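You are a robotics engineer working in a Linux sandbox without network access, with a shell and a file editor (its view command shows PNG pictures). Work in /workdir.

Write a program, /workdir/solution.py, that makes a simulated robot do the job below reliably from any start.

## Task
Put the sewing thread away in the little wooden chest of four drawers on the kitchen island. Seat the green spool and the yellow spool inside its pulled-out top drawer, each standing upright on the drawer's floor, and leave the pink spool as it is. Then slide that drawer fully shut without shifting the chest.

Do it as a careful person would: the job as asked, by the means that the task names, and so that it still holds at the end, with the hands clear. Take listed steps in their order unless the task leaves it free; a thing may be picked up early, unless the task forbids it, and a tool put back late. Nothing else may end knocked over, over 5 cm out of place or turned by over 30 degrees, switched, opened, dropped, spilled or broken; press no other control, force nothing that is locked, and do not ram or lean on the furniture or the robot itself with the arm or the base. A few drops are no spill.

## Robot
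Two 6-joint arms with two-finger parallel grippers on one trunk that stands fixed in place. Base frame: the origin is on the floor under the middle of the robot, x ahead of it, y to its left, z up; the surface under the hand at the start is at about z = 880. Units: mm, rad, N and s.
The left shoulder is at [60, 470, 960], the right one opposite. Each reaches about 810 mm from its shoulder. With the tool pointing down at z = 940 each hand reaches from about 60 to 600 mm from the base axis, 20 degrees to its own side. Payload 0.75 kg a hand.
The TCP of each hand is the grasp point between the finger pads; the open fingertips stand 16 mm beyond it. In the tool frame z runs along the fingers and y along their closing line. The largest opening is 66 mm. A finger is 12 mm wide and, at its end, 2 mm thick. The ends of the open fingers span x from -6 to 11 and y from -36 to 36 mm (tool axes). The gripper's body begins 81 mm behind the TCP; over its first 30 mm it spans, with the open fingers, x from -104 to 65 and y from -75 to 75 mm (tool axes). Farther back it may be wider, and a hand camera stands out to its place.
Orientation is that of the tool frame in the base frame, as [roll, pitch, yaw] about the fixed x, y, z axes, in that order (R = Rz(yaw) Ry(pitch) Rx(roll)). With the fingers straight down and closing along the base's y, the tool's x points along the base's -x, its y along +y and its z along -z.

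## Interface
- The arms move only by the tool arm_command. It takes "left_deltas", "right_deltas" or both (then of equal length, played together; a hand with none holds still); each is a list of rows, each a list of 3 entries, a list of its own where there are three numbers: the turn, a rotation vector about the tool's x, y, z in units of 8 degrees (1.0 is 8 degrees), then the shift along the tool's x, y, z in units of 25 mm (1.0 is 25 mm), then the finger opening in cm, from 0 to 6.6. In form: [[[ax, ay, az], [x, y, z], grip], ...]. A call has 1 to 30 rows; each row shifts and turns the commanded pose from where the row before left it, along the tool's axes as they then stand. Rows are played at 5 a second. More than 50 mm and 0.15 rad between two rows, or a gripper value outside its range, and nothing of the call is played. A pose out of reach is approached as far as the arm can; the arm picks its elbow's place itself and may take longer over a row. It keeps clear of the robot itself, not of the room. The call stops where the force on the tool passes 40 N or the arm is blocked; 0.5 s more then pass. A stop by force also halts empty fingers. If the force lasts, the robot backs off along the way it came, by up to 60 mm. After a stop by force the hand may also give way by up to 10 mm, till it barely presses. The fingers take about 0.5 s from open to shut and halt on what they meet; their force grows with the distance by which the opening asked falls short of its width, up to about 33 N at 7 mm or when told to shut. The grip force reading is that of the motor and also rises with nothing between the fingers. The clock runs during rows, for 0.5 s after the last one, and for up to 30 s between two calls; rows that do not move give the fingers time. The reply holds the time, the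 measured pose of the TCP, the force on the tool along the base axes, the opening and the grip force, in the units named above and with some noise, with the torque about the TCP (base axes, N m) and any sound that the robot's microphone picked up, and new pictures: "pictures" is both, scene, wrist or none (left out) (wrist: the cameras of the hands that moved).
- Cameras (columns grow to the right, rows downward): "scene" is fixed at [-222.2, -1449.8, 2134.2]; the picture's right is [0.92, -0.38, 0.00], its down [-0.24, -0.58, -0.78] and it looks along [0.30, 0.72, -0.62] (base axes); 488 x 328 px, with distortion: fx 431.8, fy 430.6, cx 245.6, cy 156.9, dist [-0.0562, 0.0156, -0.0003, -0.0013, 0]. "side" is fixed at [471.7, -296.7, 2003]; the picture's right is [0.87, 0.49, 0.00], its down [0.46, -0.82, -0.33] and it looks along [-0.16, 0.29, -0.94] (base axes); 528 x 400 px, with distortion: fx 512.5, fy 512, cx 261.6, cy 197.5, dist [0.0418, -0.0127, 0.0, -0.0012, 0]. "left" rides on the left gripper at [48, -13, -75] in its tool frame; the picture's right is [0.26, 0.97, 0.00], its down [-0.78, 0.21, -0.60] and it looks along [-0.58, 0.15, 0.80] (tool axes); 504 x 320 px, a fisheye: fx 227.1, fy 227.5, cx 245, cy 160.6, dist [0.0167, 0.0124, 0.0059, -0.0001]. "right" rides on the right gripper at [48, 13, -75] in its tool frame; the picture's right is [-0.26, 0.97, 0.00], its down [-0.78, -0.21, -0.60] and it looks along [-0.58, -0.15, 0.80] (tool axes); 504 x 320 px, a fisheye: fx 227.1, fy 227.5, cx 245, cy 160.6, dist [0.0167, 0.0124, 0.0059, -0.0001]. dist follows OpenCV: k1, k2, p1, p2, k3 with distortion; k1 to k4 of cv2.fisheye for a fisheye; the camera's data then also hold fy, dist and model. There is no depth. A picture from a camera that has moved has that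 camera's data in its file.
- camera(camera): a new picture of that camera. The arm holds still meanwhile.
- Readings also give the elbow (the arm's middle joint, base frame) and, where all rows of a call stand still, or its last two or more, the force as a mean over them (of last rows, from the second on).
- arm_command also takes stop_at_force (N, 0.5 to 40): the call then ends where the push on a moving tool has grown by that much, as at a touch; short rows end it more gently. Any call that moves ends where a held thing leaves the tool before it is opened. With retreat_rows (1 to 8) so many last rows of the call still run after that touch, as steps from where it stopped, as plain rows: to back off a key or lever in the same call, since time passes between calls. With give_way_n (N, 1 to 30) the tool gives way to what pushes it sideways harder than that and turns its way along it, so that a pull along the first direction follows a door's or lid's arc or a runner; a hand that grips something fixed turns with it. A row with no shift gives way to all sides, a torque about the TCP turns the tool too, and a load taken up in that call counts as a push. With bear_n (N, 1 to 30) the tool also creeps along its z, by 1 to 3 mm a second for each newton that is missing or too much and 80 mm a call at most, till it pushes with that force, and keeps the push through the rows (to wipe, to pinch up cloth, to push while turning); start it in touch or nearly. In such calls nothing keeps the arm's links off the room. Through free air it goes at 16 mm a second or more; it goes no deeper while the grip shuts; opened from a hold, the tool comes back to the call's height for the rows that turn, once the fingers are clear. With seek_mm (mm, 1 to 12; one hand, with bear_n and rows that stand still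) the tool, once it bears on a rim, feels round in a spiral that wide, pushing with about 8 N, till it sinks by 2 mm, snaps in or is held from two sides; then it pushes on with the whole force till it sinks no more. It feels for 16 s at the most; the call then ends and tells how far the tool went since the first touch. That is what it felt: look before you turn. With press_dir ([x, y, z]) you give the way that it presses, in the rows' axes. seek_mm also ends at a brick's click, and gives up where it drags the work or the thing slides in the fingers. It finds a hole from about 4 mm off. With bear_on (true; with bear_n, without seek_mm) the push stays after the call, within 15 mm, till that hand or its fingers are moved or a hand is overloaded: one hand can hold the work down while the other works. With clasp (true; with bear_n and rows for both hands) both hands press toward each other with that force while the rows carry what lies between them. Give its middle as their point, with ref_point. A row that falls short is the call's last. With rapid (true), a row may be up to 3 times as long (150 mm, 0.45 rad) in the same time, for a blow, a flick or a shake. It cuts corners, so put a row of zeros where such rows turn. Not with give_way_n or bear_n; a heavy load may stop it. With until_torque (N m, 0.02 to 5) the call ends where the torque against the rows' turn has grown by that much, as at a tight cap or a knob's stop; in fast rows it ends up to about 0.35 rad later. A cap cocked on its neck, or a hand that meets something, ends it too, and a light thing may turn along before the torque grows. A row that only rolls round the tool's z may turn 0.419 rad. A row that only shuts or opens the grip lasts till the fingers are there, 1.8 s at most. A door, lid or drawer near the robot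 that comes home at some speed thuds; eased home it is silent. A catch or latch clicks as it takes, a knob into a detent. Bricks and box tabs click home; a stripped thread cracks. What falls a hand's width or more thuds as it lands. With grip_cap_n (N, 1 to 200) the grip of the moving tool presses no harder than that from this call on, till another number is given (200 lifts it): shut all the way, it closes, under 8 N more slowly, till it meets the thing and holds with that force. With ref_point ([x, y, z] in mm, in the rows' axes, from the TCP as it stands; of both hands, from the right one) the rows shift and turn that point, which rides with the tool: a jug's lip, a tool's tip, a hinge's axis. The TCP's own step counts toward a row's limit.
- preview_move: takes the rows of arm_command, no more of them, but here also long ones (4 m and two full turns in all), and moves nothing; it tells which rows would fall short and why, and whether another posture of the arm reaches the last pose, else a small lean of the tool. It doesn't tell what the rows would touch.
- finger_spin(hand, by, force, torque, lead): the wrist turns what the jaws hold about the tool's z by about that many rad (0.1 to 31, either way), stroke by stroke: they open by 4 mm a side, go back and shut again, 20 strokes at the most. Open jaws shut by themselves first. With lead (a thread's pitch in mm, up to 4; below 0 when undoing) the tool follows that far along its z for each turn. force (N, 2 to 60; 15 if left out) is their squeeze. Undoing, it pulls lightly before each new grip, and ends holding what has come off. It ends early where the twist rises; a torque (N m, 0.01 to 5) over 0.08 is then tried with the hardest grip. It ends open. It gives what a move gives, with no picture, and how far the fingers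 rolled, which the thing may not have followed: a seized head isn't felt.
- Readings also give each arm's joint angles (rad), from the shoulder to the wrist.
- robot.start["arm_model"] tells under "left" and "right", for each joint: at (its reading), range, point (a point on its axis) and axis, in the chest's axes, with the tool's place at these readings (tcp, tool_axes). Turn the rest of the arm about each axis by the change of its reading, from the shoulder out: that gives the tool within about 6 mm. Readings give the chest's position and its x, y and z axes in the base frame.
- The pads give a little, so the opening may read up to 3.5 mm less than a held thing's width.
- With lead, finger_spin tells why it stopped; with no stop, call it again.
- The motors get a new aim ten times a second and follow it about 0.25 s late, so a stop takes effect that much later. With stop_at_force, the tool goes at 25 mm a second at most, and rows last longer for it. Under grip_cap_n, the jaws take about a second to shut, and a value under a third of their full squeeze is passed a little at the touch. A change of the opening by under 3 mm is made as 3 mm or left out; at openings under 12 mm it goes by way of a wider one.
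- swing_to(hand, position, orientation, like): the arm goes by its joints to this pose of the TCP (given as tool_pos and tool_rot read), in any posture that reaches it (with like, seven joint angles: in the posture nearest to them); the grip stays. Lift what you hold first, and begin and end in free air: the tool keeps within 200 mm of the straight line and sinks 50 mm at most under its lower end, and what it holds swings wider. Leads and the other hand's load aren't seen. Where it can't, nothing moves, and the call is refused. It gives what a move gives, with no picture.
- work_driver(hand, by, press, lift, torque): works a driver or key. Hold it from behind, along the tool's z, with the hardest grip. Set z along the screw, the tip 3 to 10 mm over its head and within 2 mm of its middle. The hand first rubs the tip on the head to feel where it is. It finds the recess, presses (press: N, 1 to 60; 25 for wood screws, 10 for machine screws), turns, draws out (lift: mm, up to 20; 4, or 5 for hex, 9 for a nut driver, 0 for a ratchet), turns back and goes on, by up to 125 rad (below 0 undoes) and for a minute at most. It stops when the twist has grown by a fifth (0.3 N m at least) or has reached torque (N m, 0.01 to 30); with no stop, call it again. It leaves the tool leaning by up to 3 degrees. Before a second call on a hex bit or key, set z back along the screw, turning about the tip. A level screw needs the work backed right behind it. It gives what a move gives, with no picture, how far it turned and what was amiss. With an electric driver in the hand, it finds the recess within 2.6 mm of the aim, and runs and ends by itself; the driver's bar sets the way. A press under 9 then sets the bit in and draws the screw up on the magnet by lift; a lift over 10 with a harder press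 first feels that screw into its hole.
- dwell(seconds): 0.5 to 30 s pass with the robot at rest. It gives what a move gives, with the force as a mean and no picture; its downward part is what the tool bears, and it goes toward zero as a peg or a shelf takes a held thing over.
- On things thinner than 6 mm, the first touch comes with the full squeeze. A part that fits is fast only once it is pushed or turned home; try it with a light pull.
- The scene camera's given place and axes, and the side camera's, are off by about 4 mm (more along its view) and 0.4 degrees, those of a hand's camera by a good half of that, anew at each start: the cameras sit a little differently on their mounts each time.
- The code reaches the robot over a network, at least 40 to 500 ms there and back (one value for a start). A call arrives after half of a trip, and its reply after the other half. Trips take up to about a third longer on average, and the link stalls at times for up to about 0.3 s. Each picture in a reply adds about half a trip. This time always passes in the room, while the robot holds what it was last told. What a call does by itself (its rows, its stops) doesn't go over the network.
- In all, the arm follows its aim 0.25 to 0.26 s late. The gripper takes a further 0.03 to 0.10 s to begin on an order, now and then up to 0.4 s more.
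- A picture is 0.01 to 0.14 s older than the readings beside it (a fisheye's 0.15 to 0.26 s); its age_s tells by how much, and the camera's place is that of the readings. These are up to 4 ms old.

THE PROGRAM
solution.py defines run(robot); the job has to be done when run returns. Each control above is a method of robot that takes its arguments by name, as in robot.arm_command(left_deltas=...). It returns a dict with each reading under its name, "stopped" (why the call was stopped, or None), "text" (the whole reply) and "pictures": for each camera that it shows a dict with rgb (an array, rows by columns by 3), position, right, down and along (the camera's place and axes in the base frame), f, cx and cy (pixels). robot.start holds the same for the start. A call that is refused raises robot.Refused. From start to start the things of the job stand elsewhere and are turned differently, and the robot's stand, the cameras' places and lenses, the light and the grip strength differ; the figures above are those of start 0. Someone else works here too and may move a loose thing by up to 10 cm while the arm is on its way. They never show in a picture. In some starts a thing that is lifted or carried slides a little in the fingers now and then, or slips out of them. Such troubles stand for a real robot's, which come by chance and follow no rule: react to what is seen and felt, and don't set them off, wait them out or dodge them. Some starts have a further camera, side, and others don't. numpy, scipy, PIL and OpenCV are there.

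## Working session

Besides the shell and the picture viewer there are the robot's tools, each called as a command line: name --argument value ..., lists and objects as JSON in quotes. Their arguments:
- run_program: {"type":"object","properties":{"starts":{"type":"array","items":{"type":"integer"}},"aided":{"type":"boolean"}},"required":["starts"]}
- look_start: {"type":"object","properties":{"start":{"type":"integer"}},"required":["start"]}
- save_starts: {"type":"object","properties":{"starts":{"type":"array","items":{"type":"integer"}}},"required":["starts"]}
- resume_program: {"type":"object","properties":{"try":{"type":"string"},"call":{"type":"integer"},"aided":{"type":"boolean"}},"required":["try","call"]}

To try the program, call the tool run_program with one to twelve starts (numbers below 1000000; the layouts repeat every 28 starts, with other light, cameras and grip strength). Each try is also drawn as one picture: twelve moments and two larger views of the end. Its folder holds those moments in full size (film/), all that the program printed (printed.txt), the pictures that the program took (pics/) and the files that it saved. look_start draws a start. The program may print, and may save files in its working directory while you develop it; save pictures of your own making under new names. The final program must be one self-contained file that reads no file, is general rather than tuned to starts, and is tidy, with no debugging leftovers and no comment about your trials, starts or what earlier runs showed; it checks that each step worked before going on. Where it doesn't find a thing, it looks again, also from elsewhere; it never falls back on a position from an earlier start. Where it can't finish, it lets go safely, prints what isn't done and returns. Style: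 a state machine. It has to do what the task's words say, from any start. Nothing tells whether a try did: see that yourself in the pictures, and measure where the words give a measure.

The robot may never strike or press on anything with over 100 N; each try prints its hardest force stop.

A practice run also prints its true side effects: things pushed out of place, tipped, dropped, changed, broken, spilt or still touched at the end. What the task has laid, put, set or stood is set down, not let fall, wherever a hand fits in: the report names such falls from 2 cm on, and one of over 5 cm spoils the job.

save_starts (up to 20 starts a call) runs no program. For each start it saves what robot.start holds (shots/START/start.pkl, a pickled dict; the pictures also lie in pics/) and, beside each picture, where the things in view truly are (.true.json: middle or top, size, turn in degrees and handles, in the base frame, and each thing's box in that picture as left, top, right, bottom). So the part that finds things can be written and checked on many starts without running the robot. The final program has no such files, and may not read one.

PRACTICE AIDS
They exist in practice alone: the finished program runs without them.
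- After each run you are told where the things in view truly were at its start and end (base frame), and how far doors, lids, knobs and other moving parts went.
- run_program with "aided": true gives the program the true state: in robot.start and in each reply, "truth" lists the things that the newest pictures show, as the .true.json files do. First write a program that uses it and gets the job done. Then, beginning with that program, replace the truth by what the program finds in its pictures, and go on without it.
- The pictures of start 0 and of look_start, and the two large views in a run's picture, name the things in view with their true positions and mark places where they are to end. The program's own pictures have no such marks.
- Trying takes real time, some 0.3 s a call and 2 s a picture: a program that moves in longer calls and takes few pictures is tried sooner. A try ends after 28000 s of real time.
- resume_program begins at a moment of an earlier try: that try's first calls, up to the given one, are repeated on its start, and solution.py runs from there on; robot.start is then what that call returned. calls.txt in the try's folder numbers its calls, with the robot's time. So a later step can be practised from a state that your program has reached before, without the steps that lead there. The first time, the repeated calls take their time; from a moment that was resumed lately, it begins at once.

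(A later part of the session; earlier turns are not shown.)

```bash
cd /workdir; cat > truth.py <<'E'
import json, pickle, numpy as np, glob
def load(n):
    s=pickle.load(open(f'/workdir/shots/{n}/start.pkl','rb'))
    f=sorted(glob.glob(f'/workdir/shots/{n}/pics/*.true.json'))
    things={}
    allt=[]
    for p in f:
        for t in json.load(open(p))['things']:
            t=dict(t); t.pop('box',None)
            if t not in allt: allt.append(t)
    return s, allt
E
python3 -c "
from truth import *
for n in range(40):
    s,T=load(n)
    print('==',n,list(s['pictures']), 'L',s['left_tool_pos'],'R',s['right_tool_pos'], s['chest position'])
    for t in T:
        if 'chest' in t['name']: print('   chest',t['centre'],t['size'],t['yaw'],t['foot_top_z'])
    for t in T:
        if t['name']=='thread drawer': print('   dr',{k:v for k,v in t.items() if k not in('name','moves')})
    print('   spools',[(t['centre'],t['size']) for t in T if 'spool' in t['name']])
"
```

```text
== 0 ['scene', 'right', 'left', 'side'] L [261.1, 126.2, 1086.8] R [329.2, -716.1, 1074.5] [-0.1, 0.2, 959.9]
   chest [500.0, -50.0, 953.0] [212.0, 160.0, 146.0] -90.0 [880.0, 1026.0]
   dr {'top': [381.0, 0.0, 959.0], 'size': [78.0, 138.0], 'yaw': -90.0}
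   dr {'centre': [357.0, 0.0, 976.0], 'handles': [[284.0, 0.0, 978.0]], 'axis': [-1.0, 0.0, 0.0], 'now': 112.0, 'shut_open': [0.0, 112.0]}
   spools [([486.0, -203.0, 901.0], [28.0, 28.0, 43.0]), ([376.0, 217.0, 901.0], [28.0, 28.0, 43.0]), ([421.0, 8.0, 981.0], [28.0, 28.0, 43.0])]
== 1 ['scene', 'right', 'left', 'side'] L [278.1, 83.0, 1085.5] R [268.2, -109.5, 1086.6] [0.0, 0.1, 959.9]
   chest [500.0, -50.0, 953.0] [212.0, 160.0, 146.0] -90.0 [880.0, 1026.0]
   dr {'top': [381.0, 0.0, 959.0], 'size': [78.0, 138.0], 'yaw': -90.0}
   dr {'centre': [357.0, 0.0, 976.0], 'handles': [[284.0, 0.0, 978.0]], 'axis': [-1.0, 0.0, 0.0], 'now': 112.0, 'shut_open': [0.0, 112.0]}
   spools [([288.0, -275.0, 901.0], [28.0, 28.0, 43.0]), ([390.0, 113.0, 901.0], [28.0, 28.0, 43.0]), ([421.0, 8.0, 981.0], [28.0, 28.0, 43.0])]
== 2 ['scene', 'right', 'left', 'side'] L [309.2, 173.0, 1123.3] R [369.2, -664.6, 1072.0] [-0.1, 0.0, 959.9]
   chest [550.0, 50.0, 953.0] [212.0, 160.0, 146.0] -90.0 [880.0, 1026.0]
   dr {'top': [431.0, 100.0, 959.0], 'size': [78.0, 138.0], 'yaw': -90.0}
   dr {'centre': [407.0, 100.0, 976.0], 'handles': [[334.0, 100.0, 978.0]], 'axis': [-1.0, 0.0, 0.0], 'now': 112.0, 'shut_open': [0.0, 112.0]}
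   spools [([454.0, -106.0, 901.0], [28.0, 28.0, 43.0]), ([431.0, 188.0, 901.0], [28.0, 28.0, 43.0]), ([471.0, 108.0, 981.0], [28.0, 28.0, 43.0])]
== 3 ['scene', 'right', 'left', 'side'] L [266.6, 115.0, 1110.9] R [348.0, -695.3, 1074.3] [0.1, 0.1, 960.0]
   chest [500.0, 0.0, 953.0] [212.0, 160.0, 146.0] -90.0 [880.0, 1026.0]
   dr {'top': [381.0, 50.0, 959.0], 'size': [78.0, 138.0], 'yaw': -90.0}
   dr {'centre': [357.0, 50.0, 976.0], 'handles': [[284.0, 50.0, 978.0]], 'axis': [-1.0, 0.0, 0.0], 'now': 112.0, 'shut_open': [0.0, 112.0]}
   spools [([520.0, -220.0, 901.0], [28.0, 28.0, 43.0]), ([308.0, 211.0, 901.0], [28.0, 28.0, 43.0]), ([421.0, 58.0, 981.0], [28.0, 28.0, 43.0])]
== 4 ['scene', 'right', 'left', 'side'] L [275.4, 92.9, 1086.0] R [263.6, -120.7, 1086.8] [0.2, 0.0, 960.0]
   chest [500.0, -50.0, 953.0] [212.0, 160.0, 146.0] -90.0 [880.0, 1026.0]
   dr {'top': [381.0, 0.0, 959.0], 'size': [78.0, 138.0], 'yaw': -90.0}
   dr {'centre': [357.0, 0.0, 976.0], 'handles': [[284.0, 0.0, 978.0]], 'axis': [-1.0, 0.0, 0.0], 'now': 112.0, 'shut_open': [0.0, 112.0]}
   spools [([370.0, -247.0, 901.0], [28.0, 28.0, 43.0]), ([339.0, 210.0, 901.0], [28.0, 28.0, 43.0]), ([421.0, 8.0, 981.0], [28.0, 28.0, 43.0])]
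== 5 ['scene', 'right', 'left', 'side'] L [344.6, 238.1, 1087.6] R [278.9, -81.1, 1117.3] [0.0, -0.0, 960.0]
   chest [550.0, 0.0, 953.0] [212.0, 160.0, 146.0] -90.0 [880.0, 1026.0]
   dr {'top': [431.0, 50.0, 959.0], 'size': [78.0, 138.0], 'yaw': -90.0}
   dr {'centre': [407.0, 50.0, 976.0], 'handles': [[334.0, 50.0, 978.0]], 'axis': [-1.0, 0.0, 0.0], 'now': 112.0, 'shut_open': [0.0, 112.0]}
   spools [([349.0, -122.0, 901.0], [28.0, 28.0, 43.0]), ([498.0, 190.0, 901.0], [28.0, 28.0, 43.0]), ([471.0, 58.0, 981.0], [28.0, 28.0, 43.0])]
== 6 ['scene', 'right', 'left', 'side'] L [309.1, 173.2, 1086.7] R [278.6, -81.7, 1085.7] [0.3, 0.1, 960.0]
   chest [550.0, 0.0, 953.0] [212.0, 160.0, 146.0] -90.0 [880.0, 1026.0]
   dr {'top': [431.0, 50.0, 959.0], 'size': [78.0, 138.0], 'yaw': -90.0}
   dr {'centre': [407.0, 50.0, 976.0], 'handles': [[334.0, 50.0, 978.0]], 'axis': [-1.0, 0.0, 0.0], 'now': 112.0, 'shut_open': [0.0, 112.0]}
   spools [([433.0, -293.0, 901.0], [28.0, 28.0, 43.0]), ([426.0, 143.0, 901.0], [28.0, 28.0, 43.0]), ([471.0, 58.0, 981.0], [28.0, 28.0, 43.0])]
== 7 ['scene', 'right', 'left', 'side'] L [269.0, 109.7, 1086.8] R [313.8, -163.3, 1087.1] [0.1, 0.1, 959.9]
   chest [500.0, -50.0, 953.0] [212.0, 160.0, 146.0] -90.0 [880.0, 1026.0]
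   dr {'top': [381.0, 0.0, 959.0], 'size': [78.0, 138.0], 'yaw': -90.0}
   dr {'centre': [357.0, 0.0, 976.0], 'handles': [[284.0, 0.0, 978.0]], 'axis': [-1.0, 0.0, 0.0], 'now': 112.0, 'shut_open': [0.0, 112.0]}
   spools [([526.0, -201.0, 901.0], [28.0, 28.0, 43.0]), ([314.0, 132.0, 901.0], [28.0, 28.0, 43.0]), ([421.0, 8.0, 981.0], [28.0, 28.0, 43.0])]
== 8 ['scene', 'right', 'left', 'side'] L [311.3, 169.3, 1126.5] R [280.1, -76.9, 1086.3] [0.1, -0.0, 960.0]
   chest [550.0, 0.0, 953.0] [212.0, 160.0, 146.0] -90.0 [880.0, 1026.0]
   dr {'top': [431.0, 50.0, 959.0], 'size': [78.0, 138.0], 'yaw': -90.0}
   dr {'centre': [407.0, 50.0, 976.0], 'handles': [[334.0, 50.0, 978.0]], 'axis': [-1.0, 0.0, 0.0], 'now': 112.0, 'shut_open': [0.0, 112.0]}
   spools [([432.0, -254.0, 901.0], [28.0, 28.0, 43.0]), ([565.0, 165.0, 901.0], [28.0, 28.0, 43.0]), ([471.0, 58.0, 981.0], [28.0, 28.0, 43.0])]
== 9 ['scene', 'right', 'left', 'side'] L [270.4, 106.5, 1086.7] R [267.3, -111.9, 1086.8] [-0.1, 0.0, 960.0]
   chest [500.0, 0.0, 953.0] [212.0, 160.0, 146.0] -90.0 [880.0, 1026.0]
   dr {'top': [381.0, 50.0, 959.0], 'size': [78.0, 138.0], 'yaw': -90.0}
   dr {'centre': [357.0, 50.0, 976.0], 'handles': [[284.0, 50.0, 978.0]], 'axis': [-1.0, 0.0, 0.0], 'now': 112.0, 'shut_open': [0.0, 112.0]}
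   spools [([343.0, -165.0, 901.0], [28.0, 28.0, 43.0]), ([324.0, 94.0, 901.0], [28.0, 28.0, 43.0]), ([421.0, 58.0, 981.0], [28.0, 28.0, 43.0])]
== 10 ['scene', 'right', 'left', 'side'] L [268.4, 110.9, 1087.0] R [271.3, -102.5, 1086.4] [-0.1, 0.1, 960.0]
   chest [550.0, 0.0, 953.0] [212.0, 160.0, 146.0] -90.0 [880.0, 1026.0]
   dr {'top': [431.0, 50.0, 959.0], 'size': [78.0, 138.0], 'yaw': -90.0}
   dr {'centre': [407.0, 50.0, 976.0], 'handles': [[334.0, 50.0, 978.0]], 'axis': [-1.0, 0.0, 0.0], 'now': 112.0, 'shut_open': [0.0, 112.0]}
   spools [([456.0, -319.0, 901.0], [28.0, 28.0, 43.0]), ([545.0, 148.0, 901.0], [28.0, 28.0, 43.0]), ([471.0, 58.0, 981.0], [28.0, 28.0, 43.0])]
== 11 ['scene', 'right', 'left', 'side'] L [310.9, 170.3, 1086.4] R [270.0, -107.3, 1086.2] [0.0, 0.0, 959.9]
   chest [500.0, 0.0, 953.0] [212.0, 160.0, 146.0] -90.0 [880.0, 1026.0]
   dr {'top': [381.0, 50.0, 959.0], 'size': [78.0, 138.0], 'yaw': -90.0}
   dr {'centre': [357.0, 50.0, 976.0], 'handles': [[284.0, 50.0, 978.0]], 'axis': [-1.0, 0.0, 0.0], 'now': 112.0, 'shut_open': [0.0, 112.0]}
   spools [([331.0, -281.0, 901.0], [28.0, 28.0, 43.0]), ([387.0, 235.0, 901.0], [28.0, 28.0, 43.0]), ([421.0, 58.0, 981.0], [28.0, 28.0, 43.0])]
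== 12 ['scene', 'right', 'left', 'side'] L [301.9, 185.6, 1111.8] R [281.8, -69.4, 1085.1] [0.0, -0.1, 960.1]
   chest [500.0, 0.0, 953.0] [212.0, 160.0, 146.0] -90.0 [880.0, 1026.0]
   dr {'top': [381.0, 50.0, 959.0], 'size': [78.0, 138.0], 'yaw': -90.0}
   dr {'centre': [357.0, 50.0, 976.0], 'handles': [[284.0, 50.0, 978.0]], 'axis': [-1.0, 0.0, 0.0], 'now': 112.0, 'shut_open': [0.0, 112.0]}
   spools [([430.0, -197.0, 901.0], [28.0, 28.0, 43.0]), ([442.0, 248.0, 901.0], [28.0, 28.0, 43.0]), ([421.0, 58.0, 981.0], [28.0, 28.0, 43.0])]
== 13 ['scene', 'right', 'left', 'side'] L [278.4, 219.5, 1146.8] R [282.2, -67.2, 1085.8] [0.1, -0.2, 960.1]
   chest [500.0, 0.0, 953.0] [212.0, 160.0, 146.0] -90.0 [880.0, 1026.0]
   dr {'top': [381.0, 50.0, 959.0], 'size': [78.0, 138.0], 'yaw': -90.0}
   dr {'centre': [357.0, 50.0, 976.0], 'handles': [[284.0, 50.0, 978.0]], 'axis': [-1.0, 0.0, 0.0], 'now': 112.0, 'shut_open': [0.0, 112.0]}
   spools [([341.0, -86.0, 901.0], [28.0, 28.0, 43.0]), ([400.0, 266.0, 901.0], [28.0, 28.0, 43.0]), ([421.0, 58.0, 981.0], [28.0, 28.0, 43.0])]
== 14 ['scene', 'right', 'left', 'side'] L [277.4, 85.7, 1111.6] R [263.3, -121.9, 1086.5] [0.1, -0.1, 959.9]
   chest [500.0, -50.0, 953.0] [212.0, 160.0, 146.0] -90.0 [880.0, 1026.0]
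   dr {'top': [381.0, 0.0, 959.0], 'size': [78.0, 138.0], 'yaw': -90.0}
   dr {'centre': [357.0, 0.0, 976.0], 'handles': [[284.0, 0.0, 978.0]], 'axis': [-1.0, 0.0, 0.0], 'now': 112.0, 'shut_open': [0.0, 112.0]}
   spools [([344.0, -367.0, 901.0], [28.0, 28.0, 43.0]), ([386.0, 196.0, 901.0], [28.0, 28.0, 43.0]), ([421.0, 8.0, 981.0], [28.0, 28.0, 43.0])]
== 15 ['scene', 'right', 'left', 'side'] L [307.1, 177.0, 1128.8] R [280.8, -73.6, 1085.7] [-0.1, -0.0, 960.0]
   chest [500.0, 50.0, 953.0] [212.0, 160.0, 146.0] -90.0 [880.0, 1026.0]
   dr {'top': [381.0, 100.0, 959.0], 'size': [78.0, 138.0], 'yaw': -90.0}
   dr {'centre': [357.0, 100.0, 976.0], 'handles': [[284.0, 100.0, 978.0]], 'axis': [-1.0, 0.0, 0.0], 'now': 112.0, 'shut_open': [0.0, 112.0]}
   spools [([320.0, -183.0, 901.0], [28.0, 28.0, 43.0]), ([368.0, 233.0, 901.0], [28.0, 28.0, 43.0]), ([421.0, 108.0, 981.0], [28.0, 28.0, 43.0])]
== 16 ['scene', 'right', 'left', 'side'] L [276.4, 90.1, 1114.1] R [313.9, -164.7, 1086.8] [0.1, 0.1, 960.1]
   chest [500.0, -50.0, 953.0] [212.0, 160.0, 146.0] -90.0 [880.0, 1026.0]
   dr {'top': [381.0, 0.0, 959.0], 'size': [78.0, 138.0], 'yaw': -90.0}
   dr {'centre': [357.0, 0.0, 976.0], 'handles': [[284.0, 0.0, 978.0]], 'axis': [-1.0, 0.0, 0.0], 'now': 112.0, 'shut_open': [0.0, 112.0]}
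   spools [([449.0, -308.0, 901.0], [28.0, 28.0, 43.0]), ([324.0, 46.0, 901.0], [28.0, 28.0, 43.0]), ([421.0, 8.0, 981.0], [28.0, 28.0, 43.0])]
== 17 ['scene', 'right', 'left', 'side'] L [270.6, 105.4, 1086.4] R [264.9, -117.8, 1122.6] [-0.1, 0.1, 960.2]
   chest [500.0, -50.0, 953.0] [212.0, 160.0, 146.0] -90.0 [880.0, 1026.0]
   dr {'centre': [357.0, 0.0, 976.0], 'handles': [[284.0, 0.0, 978.0]], 'axis': [-1.0, 0.0, 0.0], 'now': 112.0, 'shut_open': [0.0, 112.0]}
   spools [([340.0, -330.0, 901.0], [28.0, 28.0, 43.0]), ([394.0, 121.0, 901.0], [28.0, 28.0, 43.0]), ([421.0, 8.0, 981.0], [28.0, 28.0, 43.0])]
== 18 ['scene', 'right', 'left', 'side'] L [263.0, 122.9, 1086.6] R [351.7, -689.4, 1074.3] [0.3, 0.2, 960.1]
   chest [500.0, 0.0, 953.0] [212.0, 160.0, 146.0] -90.0 [880.0, 1026.0]
   dr {'top': [381.0, 50.0, 959.0], 'size': [78.0, 138.0], 'yaw': -90.0}
   dr {'centre': [357.0, 50.0, 976.0], 'handles': [[284.0, 50.0, 978.0]], 'axis': [-1.0, 0.0, 0.0], 'now': 112.0, 'shut_open': [0.0, 112.0]}
   spools [([488.0, -181.0, 901.0], [28.0, 28.0, 43.0]), ([386.0, 221.0, 901.0], [28.0, 28.0, 43.0]), ([421.0, 58.0, 981.0], [28.0, 28.0, 43.0])]
== 19 ['scene', 'right', 'left', 'side'] L [297.0, 192.8, 1087.7] R [282.9, -66.2, 1085.7] [0.1, -0.0, 960.1]
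   chest [500.0, 50.0, 953.0] [212.0, 160.0, 146.0] -90.0 [880.0, 1026.0]
   dr {'centre': [357.0, 100.0, 976.0], 'handles': [[284.0, 100.0, 978.0]], 'axis': [-1.0, 0.0, 0.0], 'now': 112.0, 'shut_open': [0.0, 112.0]}
   spools [([343.0, -108.0, 901.0], [28.0, 28.0, 43.0]), ([429.0, 265.0, 901.0], [28.0, 28.0, 43.0]), ([421.0, 108.0, 981.0], [28.0, 28.0, 43.0])]
== 20 ['scene', 'right', 'left', 'side'] L [293.6, 198.3, 1126.9] R [270.3, -105.8, 1086.9] [0.0, -0.2, 960.1]
   chest [500.0, 0.0, 953.0] [212.0, 160.0, 146.0] -90.0 [880.0, 1026.0]
   dr {'top': [381.0, 50.0, 959.0], 'size': [78.0, 138.0], 'yaw': -90.0}
   dr {'centre': [357.0, 50.0, 976.0], 'handles': [[284.0, 50.0, 978.0]], 'axis': [-1.0, 0.0, 0.0], 'now': 112.0, 'shut_open': [0.0, 112.0]}
   spools [([342.0, -141.0, 901.0], [28.0, 28.0, 43.0]), ([344.0, 187.0, 901.0], [28.0, 28.0, 43.0]), ([421.0, 58.0, 981.0], [28.0, 28.0, 43.0])]
== 21 ['scene', 'right', 'left', 'side'] L [317.6, 157.3, 1086.6] R [351.9, -690.0, 1073.7] [0.0, 0.2, 960.1]
   chest [500.0, 0.0, 953.0] [212.0, 160.0, 146.0] -90.0 [880.0, 1026.0]
   dr {'top': [381.0, 50.0, 959.0], 'size': [78.0, 138.0], 'yaw': -90.0}
   dr {'centre': [357.0, 50.0, 976.0], 'handles': [[284.0, 50.0, 978.0]], 'axis': [-1.0, 0.0, 0.0], 'now': 112.0, 'shut_open': [0.0, 112.0]}
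   spools [([469.0, -155.0, 901.0], [28.0, 28.0, 43.0]), ([349.0, 185.0, 901.0], [28.0, 28.0, 43.0]), ([421.0, 58.0, 981.0], [28.0, 28.0, 43.0])]
== 22 ['scene', 'right', 'left', 'side'] L [304.3, 182.3, 1087.1] R [281.0, -69.8, 1086.1] [0.0, 0.1, 959.8]
   chest [550.0, 0.0, 953.0] [212.0, 160.0, 146.0] -90.0 [880.0, 1026.0]
   dr {'top': [431.0, 50.0, 959.0], 'size': [78.0, 138.0], 'yaw': -90.0}
   dr {'centre': [407.0, 50.0, 976.0], 'handles': [[334.0, 50.0, 978.0]], 'axis': [-1.0, 0.0, 0.0], 'now': 112.0, 'shut_open': [0.0, 112.0]}
   spools [([377.0, -41.0, 901.0], [28.0, 28.0, 43.0]), ([364.0, 107.0, 901.0], [28.0, 28.0, 43.0]), ([471.0, 58.0, 981.0], [28.0, 28.0, 43.0])]
== 23 ['scene', 'right', 'left', 'side'] L [269.9, 107.8, 1121.9] R [267.7, -111.3, 1087.1] [0.1, 0.2, 960.1]
   chest [500.0, -50.0, 953.0] [212.0, 160.0, 146.0] -90.0 [880.0, 1026.0]
   dr {'top': [381.0, 0.0, 959.0], 'size': [78.0, 138.0], 'yaw': -90.0}
   dr {'centre': [357.0, 0.0, 976.0], 'handles': [[284.0, 0.0, 978.0]], 'axis': [-1.0, 0.0, 0.0], 'now': 112.0, 'shut_open': [0.0, 112.0]}
   spools [([314.0, -111.0, 901.0], [28.0, 28.0, 43.0]), ([459.0, 178.0, 901.0], [28.0, 28.0, 43.0]), ([421.0, 8.0, 981.0], [28.0, 28.0, 43.0])]
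== 24 ['scene', 'right', 'left', 'side'] L [306.3, 177.5, 1087.4] R [362.9, -674.4, 1077.0] [0.2, -0.1, 959.9]
   chest [550.0, 50.0, 953.0] [212.0, 160.0, 146.0] -90.0 [880.0, 1026.0]
   dr {'top': [431.0, 100.0, 959.0], 'size': [78.0, 138.0], 'yaw': -90.0}
   dr {'centre': [407.0, 100.0, 976.0], 'handles': [[334.0, 100.0, 978.0]], 'axis': [-1.0, 0.0, 0.0], 'now': 112.0, 'shut_open': [0.0, 112.0]}
   spools [([528.0, -153.0, 901.0], [28.0, 28.0, 43.0]), ([396.0, 150.0, 901.0], [28.0, 28.0, 43.0]), ([471.0, 108.0, 981.0], [28.0, 28.0, 43.0])]
== 25 ['scene', 'right', 'left', 'side'] L [313.7, 276.9, 1154.5] R [300.6, -469.8, 1158.0] [0.1, 0.1, 960.2]
   chest [500.0, 50.0, 953.0] [212.0, 160.0, 146.0] -90.0 [880.0, 1026.0]
   dr {'top': [381.0, 100.0, 959.0], 'size': [78.0, 138.0], 'yaw': -90.0}
   dr {'centre': [357.0, 100.0, 976.0], 'handles': [[284.0, 100.0, 978.0]], 'axis': [-1.0, 0.0, 0.0], 'now': 112.0, 'shut_open': [0.0, 112.0]}
   spools [([291.0, -24.0, 901.0], [28.0, 28.0, 43.0]), ([345.0, 312.0, 901.0], [28.0, 28.0, 43.0]), ([421.0, 108.0, 981.0], [28.0, 28.0, 43.0])]
== 26 ['scene', 'right', 'left', 'side'] L [309.8, 172.2, 1087.5] R [277.9, -84.1, 1086.1] [-0.1, 0.1, 960.0]
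   chest [500.0, 0.0, 953.0] [212.0, 160.0, 146.0] -90.0 [880.0, 1026.0]
   dr {'top': [381.0, 50.0, 959.0], 'size': [78.0, 138.0], 'yaw': -90.0}
   dr {'centre': [357.0, 50.0, 976.0], 'handles': [[284.0, 50.0, 978.0]], 'axis': [-1.0, 0.0, 0.0], 'now': 112.0, 'shut_open': [0.0, 112.0]}
   spools [([344.0, -232.0, 901.0], [28.0, 28.0, 43.0]), ([361.0, 182.0, 901.0], [28.0, 28.0, 43.0]), ([421.0, 58.0, 981.0], [28.0, 28.0, 43.0])]
== 27 ['scene', 'right', 'left', 'side'] L [314.8, 163.0, 1087.2] R [275.4, -90.6, 1086.8] [-0.2, -0.1, 959.9]
   chest [500.0, 0.0, 953.0] [212.0, 160.0, 146.0] -90.0 [880.0, 1026.0]
   dr {'top': [381.0, 50.0, 959.0], 'size': [78.0, 138.0], 'yaw': -90.0}
   dr {'centre': [357.0, 50.0, 976.0], 'handles': [[284.0, 50.0, 978.0]], 'axis': [-1.0, 0.0, 0.0], 'now': 112.0, 'shut_open': [0.0, 112.0]}
   spools [([386.0, -304.0, 901.0], [28.0, 28.0, 43.0]), ([449.0, 160.0, 901.0], [28.0, 28.0, 43.0]), ([421.0, 58.0, 981.0], [28.0, 28.0, 43.0])]
== 28 ['scene', 'right', 'left', 'side'] L [275.9, 92.6, 1120.3] R [258.3, -132.0, 1127.3] [0.1, 0.2, 960.0]
   chest [500.0, -50.0, 953.0] [212.0, 160.0, 146.0] -90.0 [880.0, 1026.0]
   dr {'top': [381.0, 0.0, 959.0], 'size': [78.0, 138.0], 'yaw': -90.0}
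   dr {'centre': [357.0, 0.0, 976.0], 'handles': [[284.0, 0.0, 978.0]], 'axis': [-1.0, 0.0, 0.0], 'now': 112.0, 'shut_open': [0.0, 112.0]}
   spools [([486.0, -203.0, 901.0], [28.0, 28.0, 43.0]), ([376.0, 217.0, 901.0], [28.0, 28.0, 43.0]), ([421.0, 8.0, 981.0], [28.0, 28.0, 43.0])]
== 29 ['scene', 'right', 'left', 'side'] L [275.5, 91.4, 1086.0] R [306.4, -176.2, 1087.6] [0.0, 0.0, 960.0]
   chest [500.0, -50.0, 953.0] [212.0, 160.0, 146.0] -90.0 [880.0, 1026.0]
   dr {'top': [381.0, 0.0, 959.0], 'size': [78.0, 138.0], 'yaw': -90.0}
   dr {'centre': [357.0, 0.0, 976.0], 'handles': [[284.0, 0.0, 978.0]], 'axis': [-1.0, 0.0, 0.0], 'now': 112.0, 'shut_open': [0.0, 112.0]}
   spools [([288.0, -275.0, 901.0], [28.0, 28.0, 43.0]), ([390.0, 113.0, 901.0], [28.0, 28.0, 43.0]), ([421.0, 8.0, 981.0], [28.0, 28.0, 43.0])]
== 30 ['scene', 'right', 'left', 'side'] L [348.8, 231.9, 1087.2] R [278.4, -82.9, 1086.2] [0.1, 0.0, 960.0]
   chest [550.0, 50.0, 953.0] [212.0, 160.0, 146.0] -90.0 [880.0, 1026.0]
   dr {'top': [431.0, 100.0, 959.0], 'size': [78.0, 138.0], 'yaw': -90.0}
   dr {'centre': [407.0, 100.0, 976.0], 'handles': [[334.0, 100.0, 978.0]], 'axis': [-1.0, 0.0, 0.0], 'now': 112.0, 'shut_open': [0.0, 112.0]}
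   spools [([454.0, -106.0, 901.0], [28.0, 28.0, 43.0]), ([431.0, 188.0, 901.0], [28.0, 28.0, 43.0]), ([471.0, 108.0, 981.0], [28.0, 28.0, 43.0])]
== 31 ['scene', 'right', 'left', 'side'] L [310.5, 170.6, 1087.3] R [348.0, -695.4, 1073.8] [-0.1, -0.0, 960.1]
   chest [500.0, 0.0, 953.0] [212.0, 160.0, 146.0] -90.0 [880.0, 1026.0]
   dr {'top': [381.0, 50.0, 959.0], 'size': [78.0, 138.0], 'yaw': -90.0}
   dr {'centre': [357.0, 50.0, 976.0], 'handles': [[284.0, 50.0, 978.0]], 'axis': [-1.0, 0.0, 0.0], 'now': 112.0, 'shut_open': [0.0, 112.0]}
   spools [([520.0, -220.0, 901.0], [28.0, 28.0, 43.0]), ([308.0, 211.0, 901.0], [28.0, 28.0, 43.0]), ([421.0, 58.0, 981.0], [28.0, 28.0, 43.0])]
== 32 ['scene', 'right', 'left', 'side'] L [316.9, 159.4, 1086.6] R [310.3, -169.8, 1086.7] [-0.0, -0.0, 959.8]
   chest [500.0, -50.0, 953.0] [212.0, 160.0, 146.0] -90.0 [880.0, 1026.0]
   dr {'top': [381.0, 0.0, 959.0], 'size': [78.0, 138.0], 'yaw': -90.0}
   dr {'centre': [357.0, 0.0, 976.0], 'handles': [[284.0, 0.0, 978.0]], 'axis': [-1.0, 0.0, 0.0], 'now': 112.0, 'shut_open': [0.0, 112.0]}
   spools [([370.0, -247.0, 901.0], [28.0, 28.0, 43.0]), ([339.0, 210.0, 901.0], [28.0, 28.0, 43.0]), ([421.0, 8.0, 981.0], [28.0, 28.0, 43.0])]
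== 33 ['scene', 'right', 'left', 'side'] L [297.4, 192.6, 1126.1] R [278.2, -82.5, 1086.0] [-0.0, 0.1, 959.8]
   chest [550.0, 0.0, 953.0] [212.0, 160.0, 146.0] -90.0 [880.0, 1026.0]
   dr {'top': [431.0, 50.0, 959.0], 'size': [78.0, 138.0], 'yaw': -90.0}
   dr {'centre': [407.0, 50.0, 976.0], 'handles': [[334.0, 50.0, 978.0]], 'axis': [-1.0, 0.0, 0.0], 'now': 112.0, 'shut_open': [0.0, 112.0]}
   spools [([349.0, -122.0, 901.0], [28.0, 28.0, 43.0]), ([498.0, 190.0, 901.0], [28.0, 28.0, 43.0]), ([471.0, 58.0, 981.0], [28.0, 28.0, 43.0])]
== 34 ['scene', 'right', 'left', 'side'] L [264.1, 119.9, 1086.7] R [266.1, -115.7, 1086.4] [0.0, -0.0, 960.2]
   chest [550.0, 0.0, 953.0] [212.0, 160.0, 146.0] -90.0 [880.0, 1026.0]
   dr {'top': [431.0, 50.0, 959.0], 'size': [78.0, 138.0], 'yaw': -90.0}
   dr {'centre': [407.0, 50.0, 976.0], 'handles': [[334.0, 50.0, 978.0]], 'axis': [-1.0, 0.0, 0.0], 'now': 112.0, 'shut_open': [0.0, 112.0]}
   spools [([433.0, -293.0, 901.0], [28.0, 28.0, 43.0]), ([426.0, 143.0, 901.0], [28.0, 28.0, 43.0]), ([471.0, 58.0, 981.0], [28.0, 28.0, 43.0])]
== 35 ['scene', 'right', 'left', 'side'] L [277.1, 86.6, 1086.1] R [314.8, -161.2, 1087.1] [0.0, 0.1, 960.0]
   chest [500.0, -50.0, 953.0] [212.0, 160.0, 146.0] -90.0 [880.0, 1026.0]
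   dr {'top': [381.0, 0.0, 959.0], 'size': [78.0, 138.0], 'yaw': -90.0}
   dr {'centre': [357.0, 0.0, 976.0], 'handles': [[284.0, 0.0, 978.0]], 'axis': [-1.0, 0.0, 0.0], 'now': 112.0, 'shut_open': [0.0, 112.0]}
   spools [([526.0, -201.0, 901.0], [28.0, 28.0, 43.0]), ([314.0, 132.0, 901.0], [28.0, 28.0, 43.0]), ([421.0, 8.0, 981.0], [28.0, 28.0, 43.0])]
== 36 ['scene', 'right', 'left', 'side'] L [305.9, 179.1, 1086.6] R [271.5, -102.8, 1086.7] [-0.1, -0.1, 960.1]
   chest [550.0, 0.0, 953.0] [212.0, 160.0, 146.0] -90.0 [880.0, 1026.0]
   dr {'top': [431.0, 50.0, 959.0], 'size': [78.0, 138.0], 'yaw': -90.0}
   dr {'centre': [407.0, 50.0, 976.0], 'handles': [[334.0, 50.0, 978.0]], 'axis': [-1.0, 0.0, 0.0], 'now': 112.0, 'shut_open': [0.0, 112.0]}
   spools [([432.0, -254.0, 901.0], [28.0, 28.0, 43.0]), ([565.0, 165.0, 901.0], [28.0, 28.0, 43.0]), ([471.0, 58.0, 981.0], [28.0, 28.0, 43.0])]
== 37 ['scene', 'right', 'left', 'side'] L [267.3, 114.0, 1086.6] R [269.1, -107.6, 1086.4] [0.1, -0.1, 960.0]
   chest [500.0, 0.0, 953.0] [212.0, 160.0, 146.0] -90.0 [880.0, 1026.0]
   dr {'top': [381.0, 50.0, 959.0], 'size': [78.0, 138.0], 'yaw': -90.0}
   dr {'centre': [357.0, 50.0, 976.0], 'handles': [[284.0, 50.0, 978.0]], 'axis': [-1.0, 0.0, 0.0], 'now': 112.0, 'shut_open': [0.0, 112.0]}
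   spools [([343.0, -165.0, 901.0], [28.0, 28.0, 43.0]), ([324.0, 94.0, 901.0], [28.0, 28.0, 43.0]), ([421.0, 58.0, 981.0], [28.0, 28.0, 43.0])]
== 38 ['scene', 'right', 'left', 'side'] L [269.1, 109.5, 1087.0] R [274.2, -94.1, 1086.1] [-0.1, 0.4, 959.9]
   chest [550.0, 0.0, 953.0] [212.0, 160.0, 146.0] -90.0 [880.0, 1026.0]
   dr {'top': [431.0, 50.0, 959.0], 'size': [78.0, 138.0], 'yaw': -90.0}
   dr {'centre': [407.0, 50.0, 976.0], 'handles': [[334.0, 50.0, 978.0]], 'axis': [-1.0, 0.0, 0.0], 'now': 112.0, 'shut_open': [0.0, 112.0]}
   spools [([456.0, -319.0, 901.0], [28.0, 28.0, 43.0]), ([545.0, 148.0, 901.0], [28.0, 28.0, 43.0]), ([471.0, 58.0, 981.0], [28.0, 28.0, 43.0])]
== 39 ['scene', 'right', 'left', 'side'] L [269.7, 107.3, 1106.7] R [278.6, -80.8, 1085.7] [0.0, 0.0, 959.9]
   chest [500.0, 0.0, 953.0] [212.0, 160.0, 146.0] -90.0 [880.0, 1026.0]
   dr {'top': [381.0, 50.0, 959.0], 'size': [78.0, 138.0], 'yaw': -90.0}
   dr {'centre': [357.0, 50.0, 976.0], 'handles': [[284.0, 50.0, 978.0]], 'axis': [-1.0, 0.0, 0.0], 'now': 112.0, 'shut_open': [0.0, 112.0]}
   spools [([331.0, -281.0, 901.0], [28.0, 28.0, 43.0]), ([387.0, 235.0, 901.0], [28.0, 28.0, 43.0]), ([421.0, 58.0, 981.0], [28.0, 28.0, 43.0])]
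```

```bash
cd /workdir; mkdir -p v; cat > mont.py <<'E'
import sys, cv2, numpy as np
def mont(files, out, cols=2, scale=1.0, labels=None):
    ims=[cv2.imread(f) if isinstance(f,str) else f for f in files]
    ims=[cv2.resize(i,None,fx=scale,fy=scale,interpolation=cv2.INTER_CUBIC) for i in ims]
    h=max(i.shape[0] for i in ims); w=max(i.shape[1] for i in ims)
    rows=(len(ims)+cols-1)//cols
    M=np.zeros((rows*h,cols*w,3),np.uint8)
    for k,i in enumerate(ims):
        r,c=divmod(k,cols)
        M[r*h:r*h+i.shape[0],c*w:c*w+i.shape[1]]=i
        if labels: cv2.putText(M,str(labels[k]),(c*w+4,r*h+14),cv2.FONT_HERSHEY_SIMPLEX,0.5,(0,255,255),1,cv2.LINE_AA)
    cv2.imwrite(out,M)
if __name__=='__main__':
    out=sys.argv[1]; cols=int(sys.argv[2]); sc=float(sys.argv[3]); f=sys.argv[4:]
    mont(f,out,cols,sc,[x.split('/')[-1] for x in f])
E
python3 mont.py v/a.png 2 1.8 shots/1/pics/000_{scene,side,left,right}.png; python3 mont.py v/b.png 4 1 shots/{2,3,4,5,6,7,8,9,10,11,12,13}/pics/000_scene.png;  python3 mont.py v/c.png 4 0.95 shots/{2,3,4,5,6,7,8,9,10,11,12,13}/pics/000_side.png
```

```text
(no output)
```

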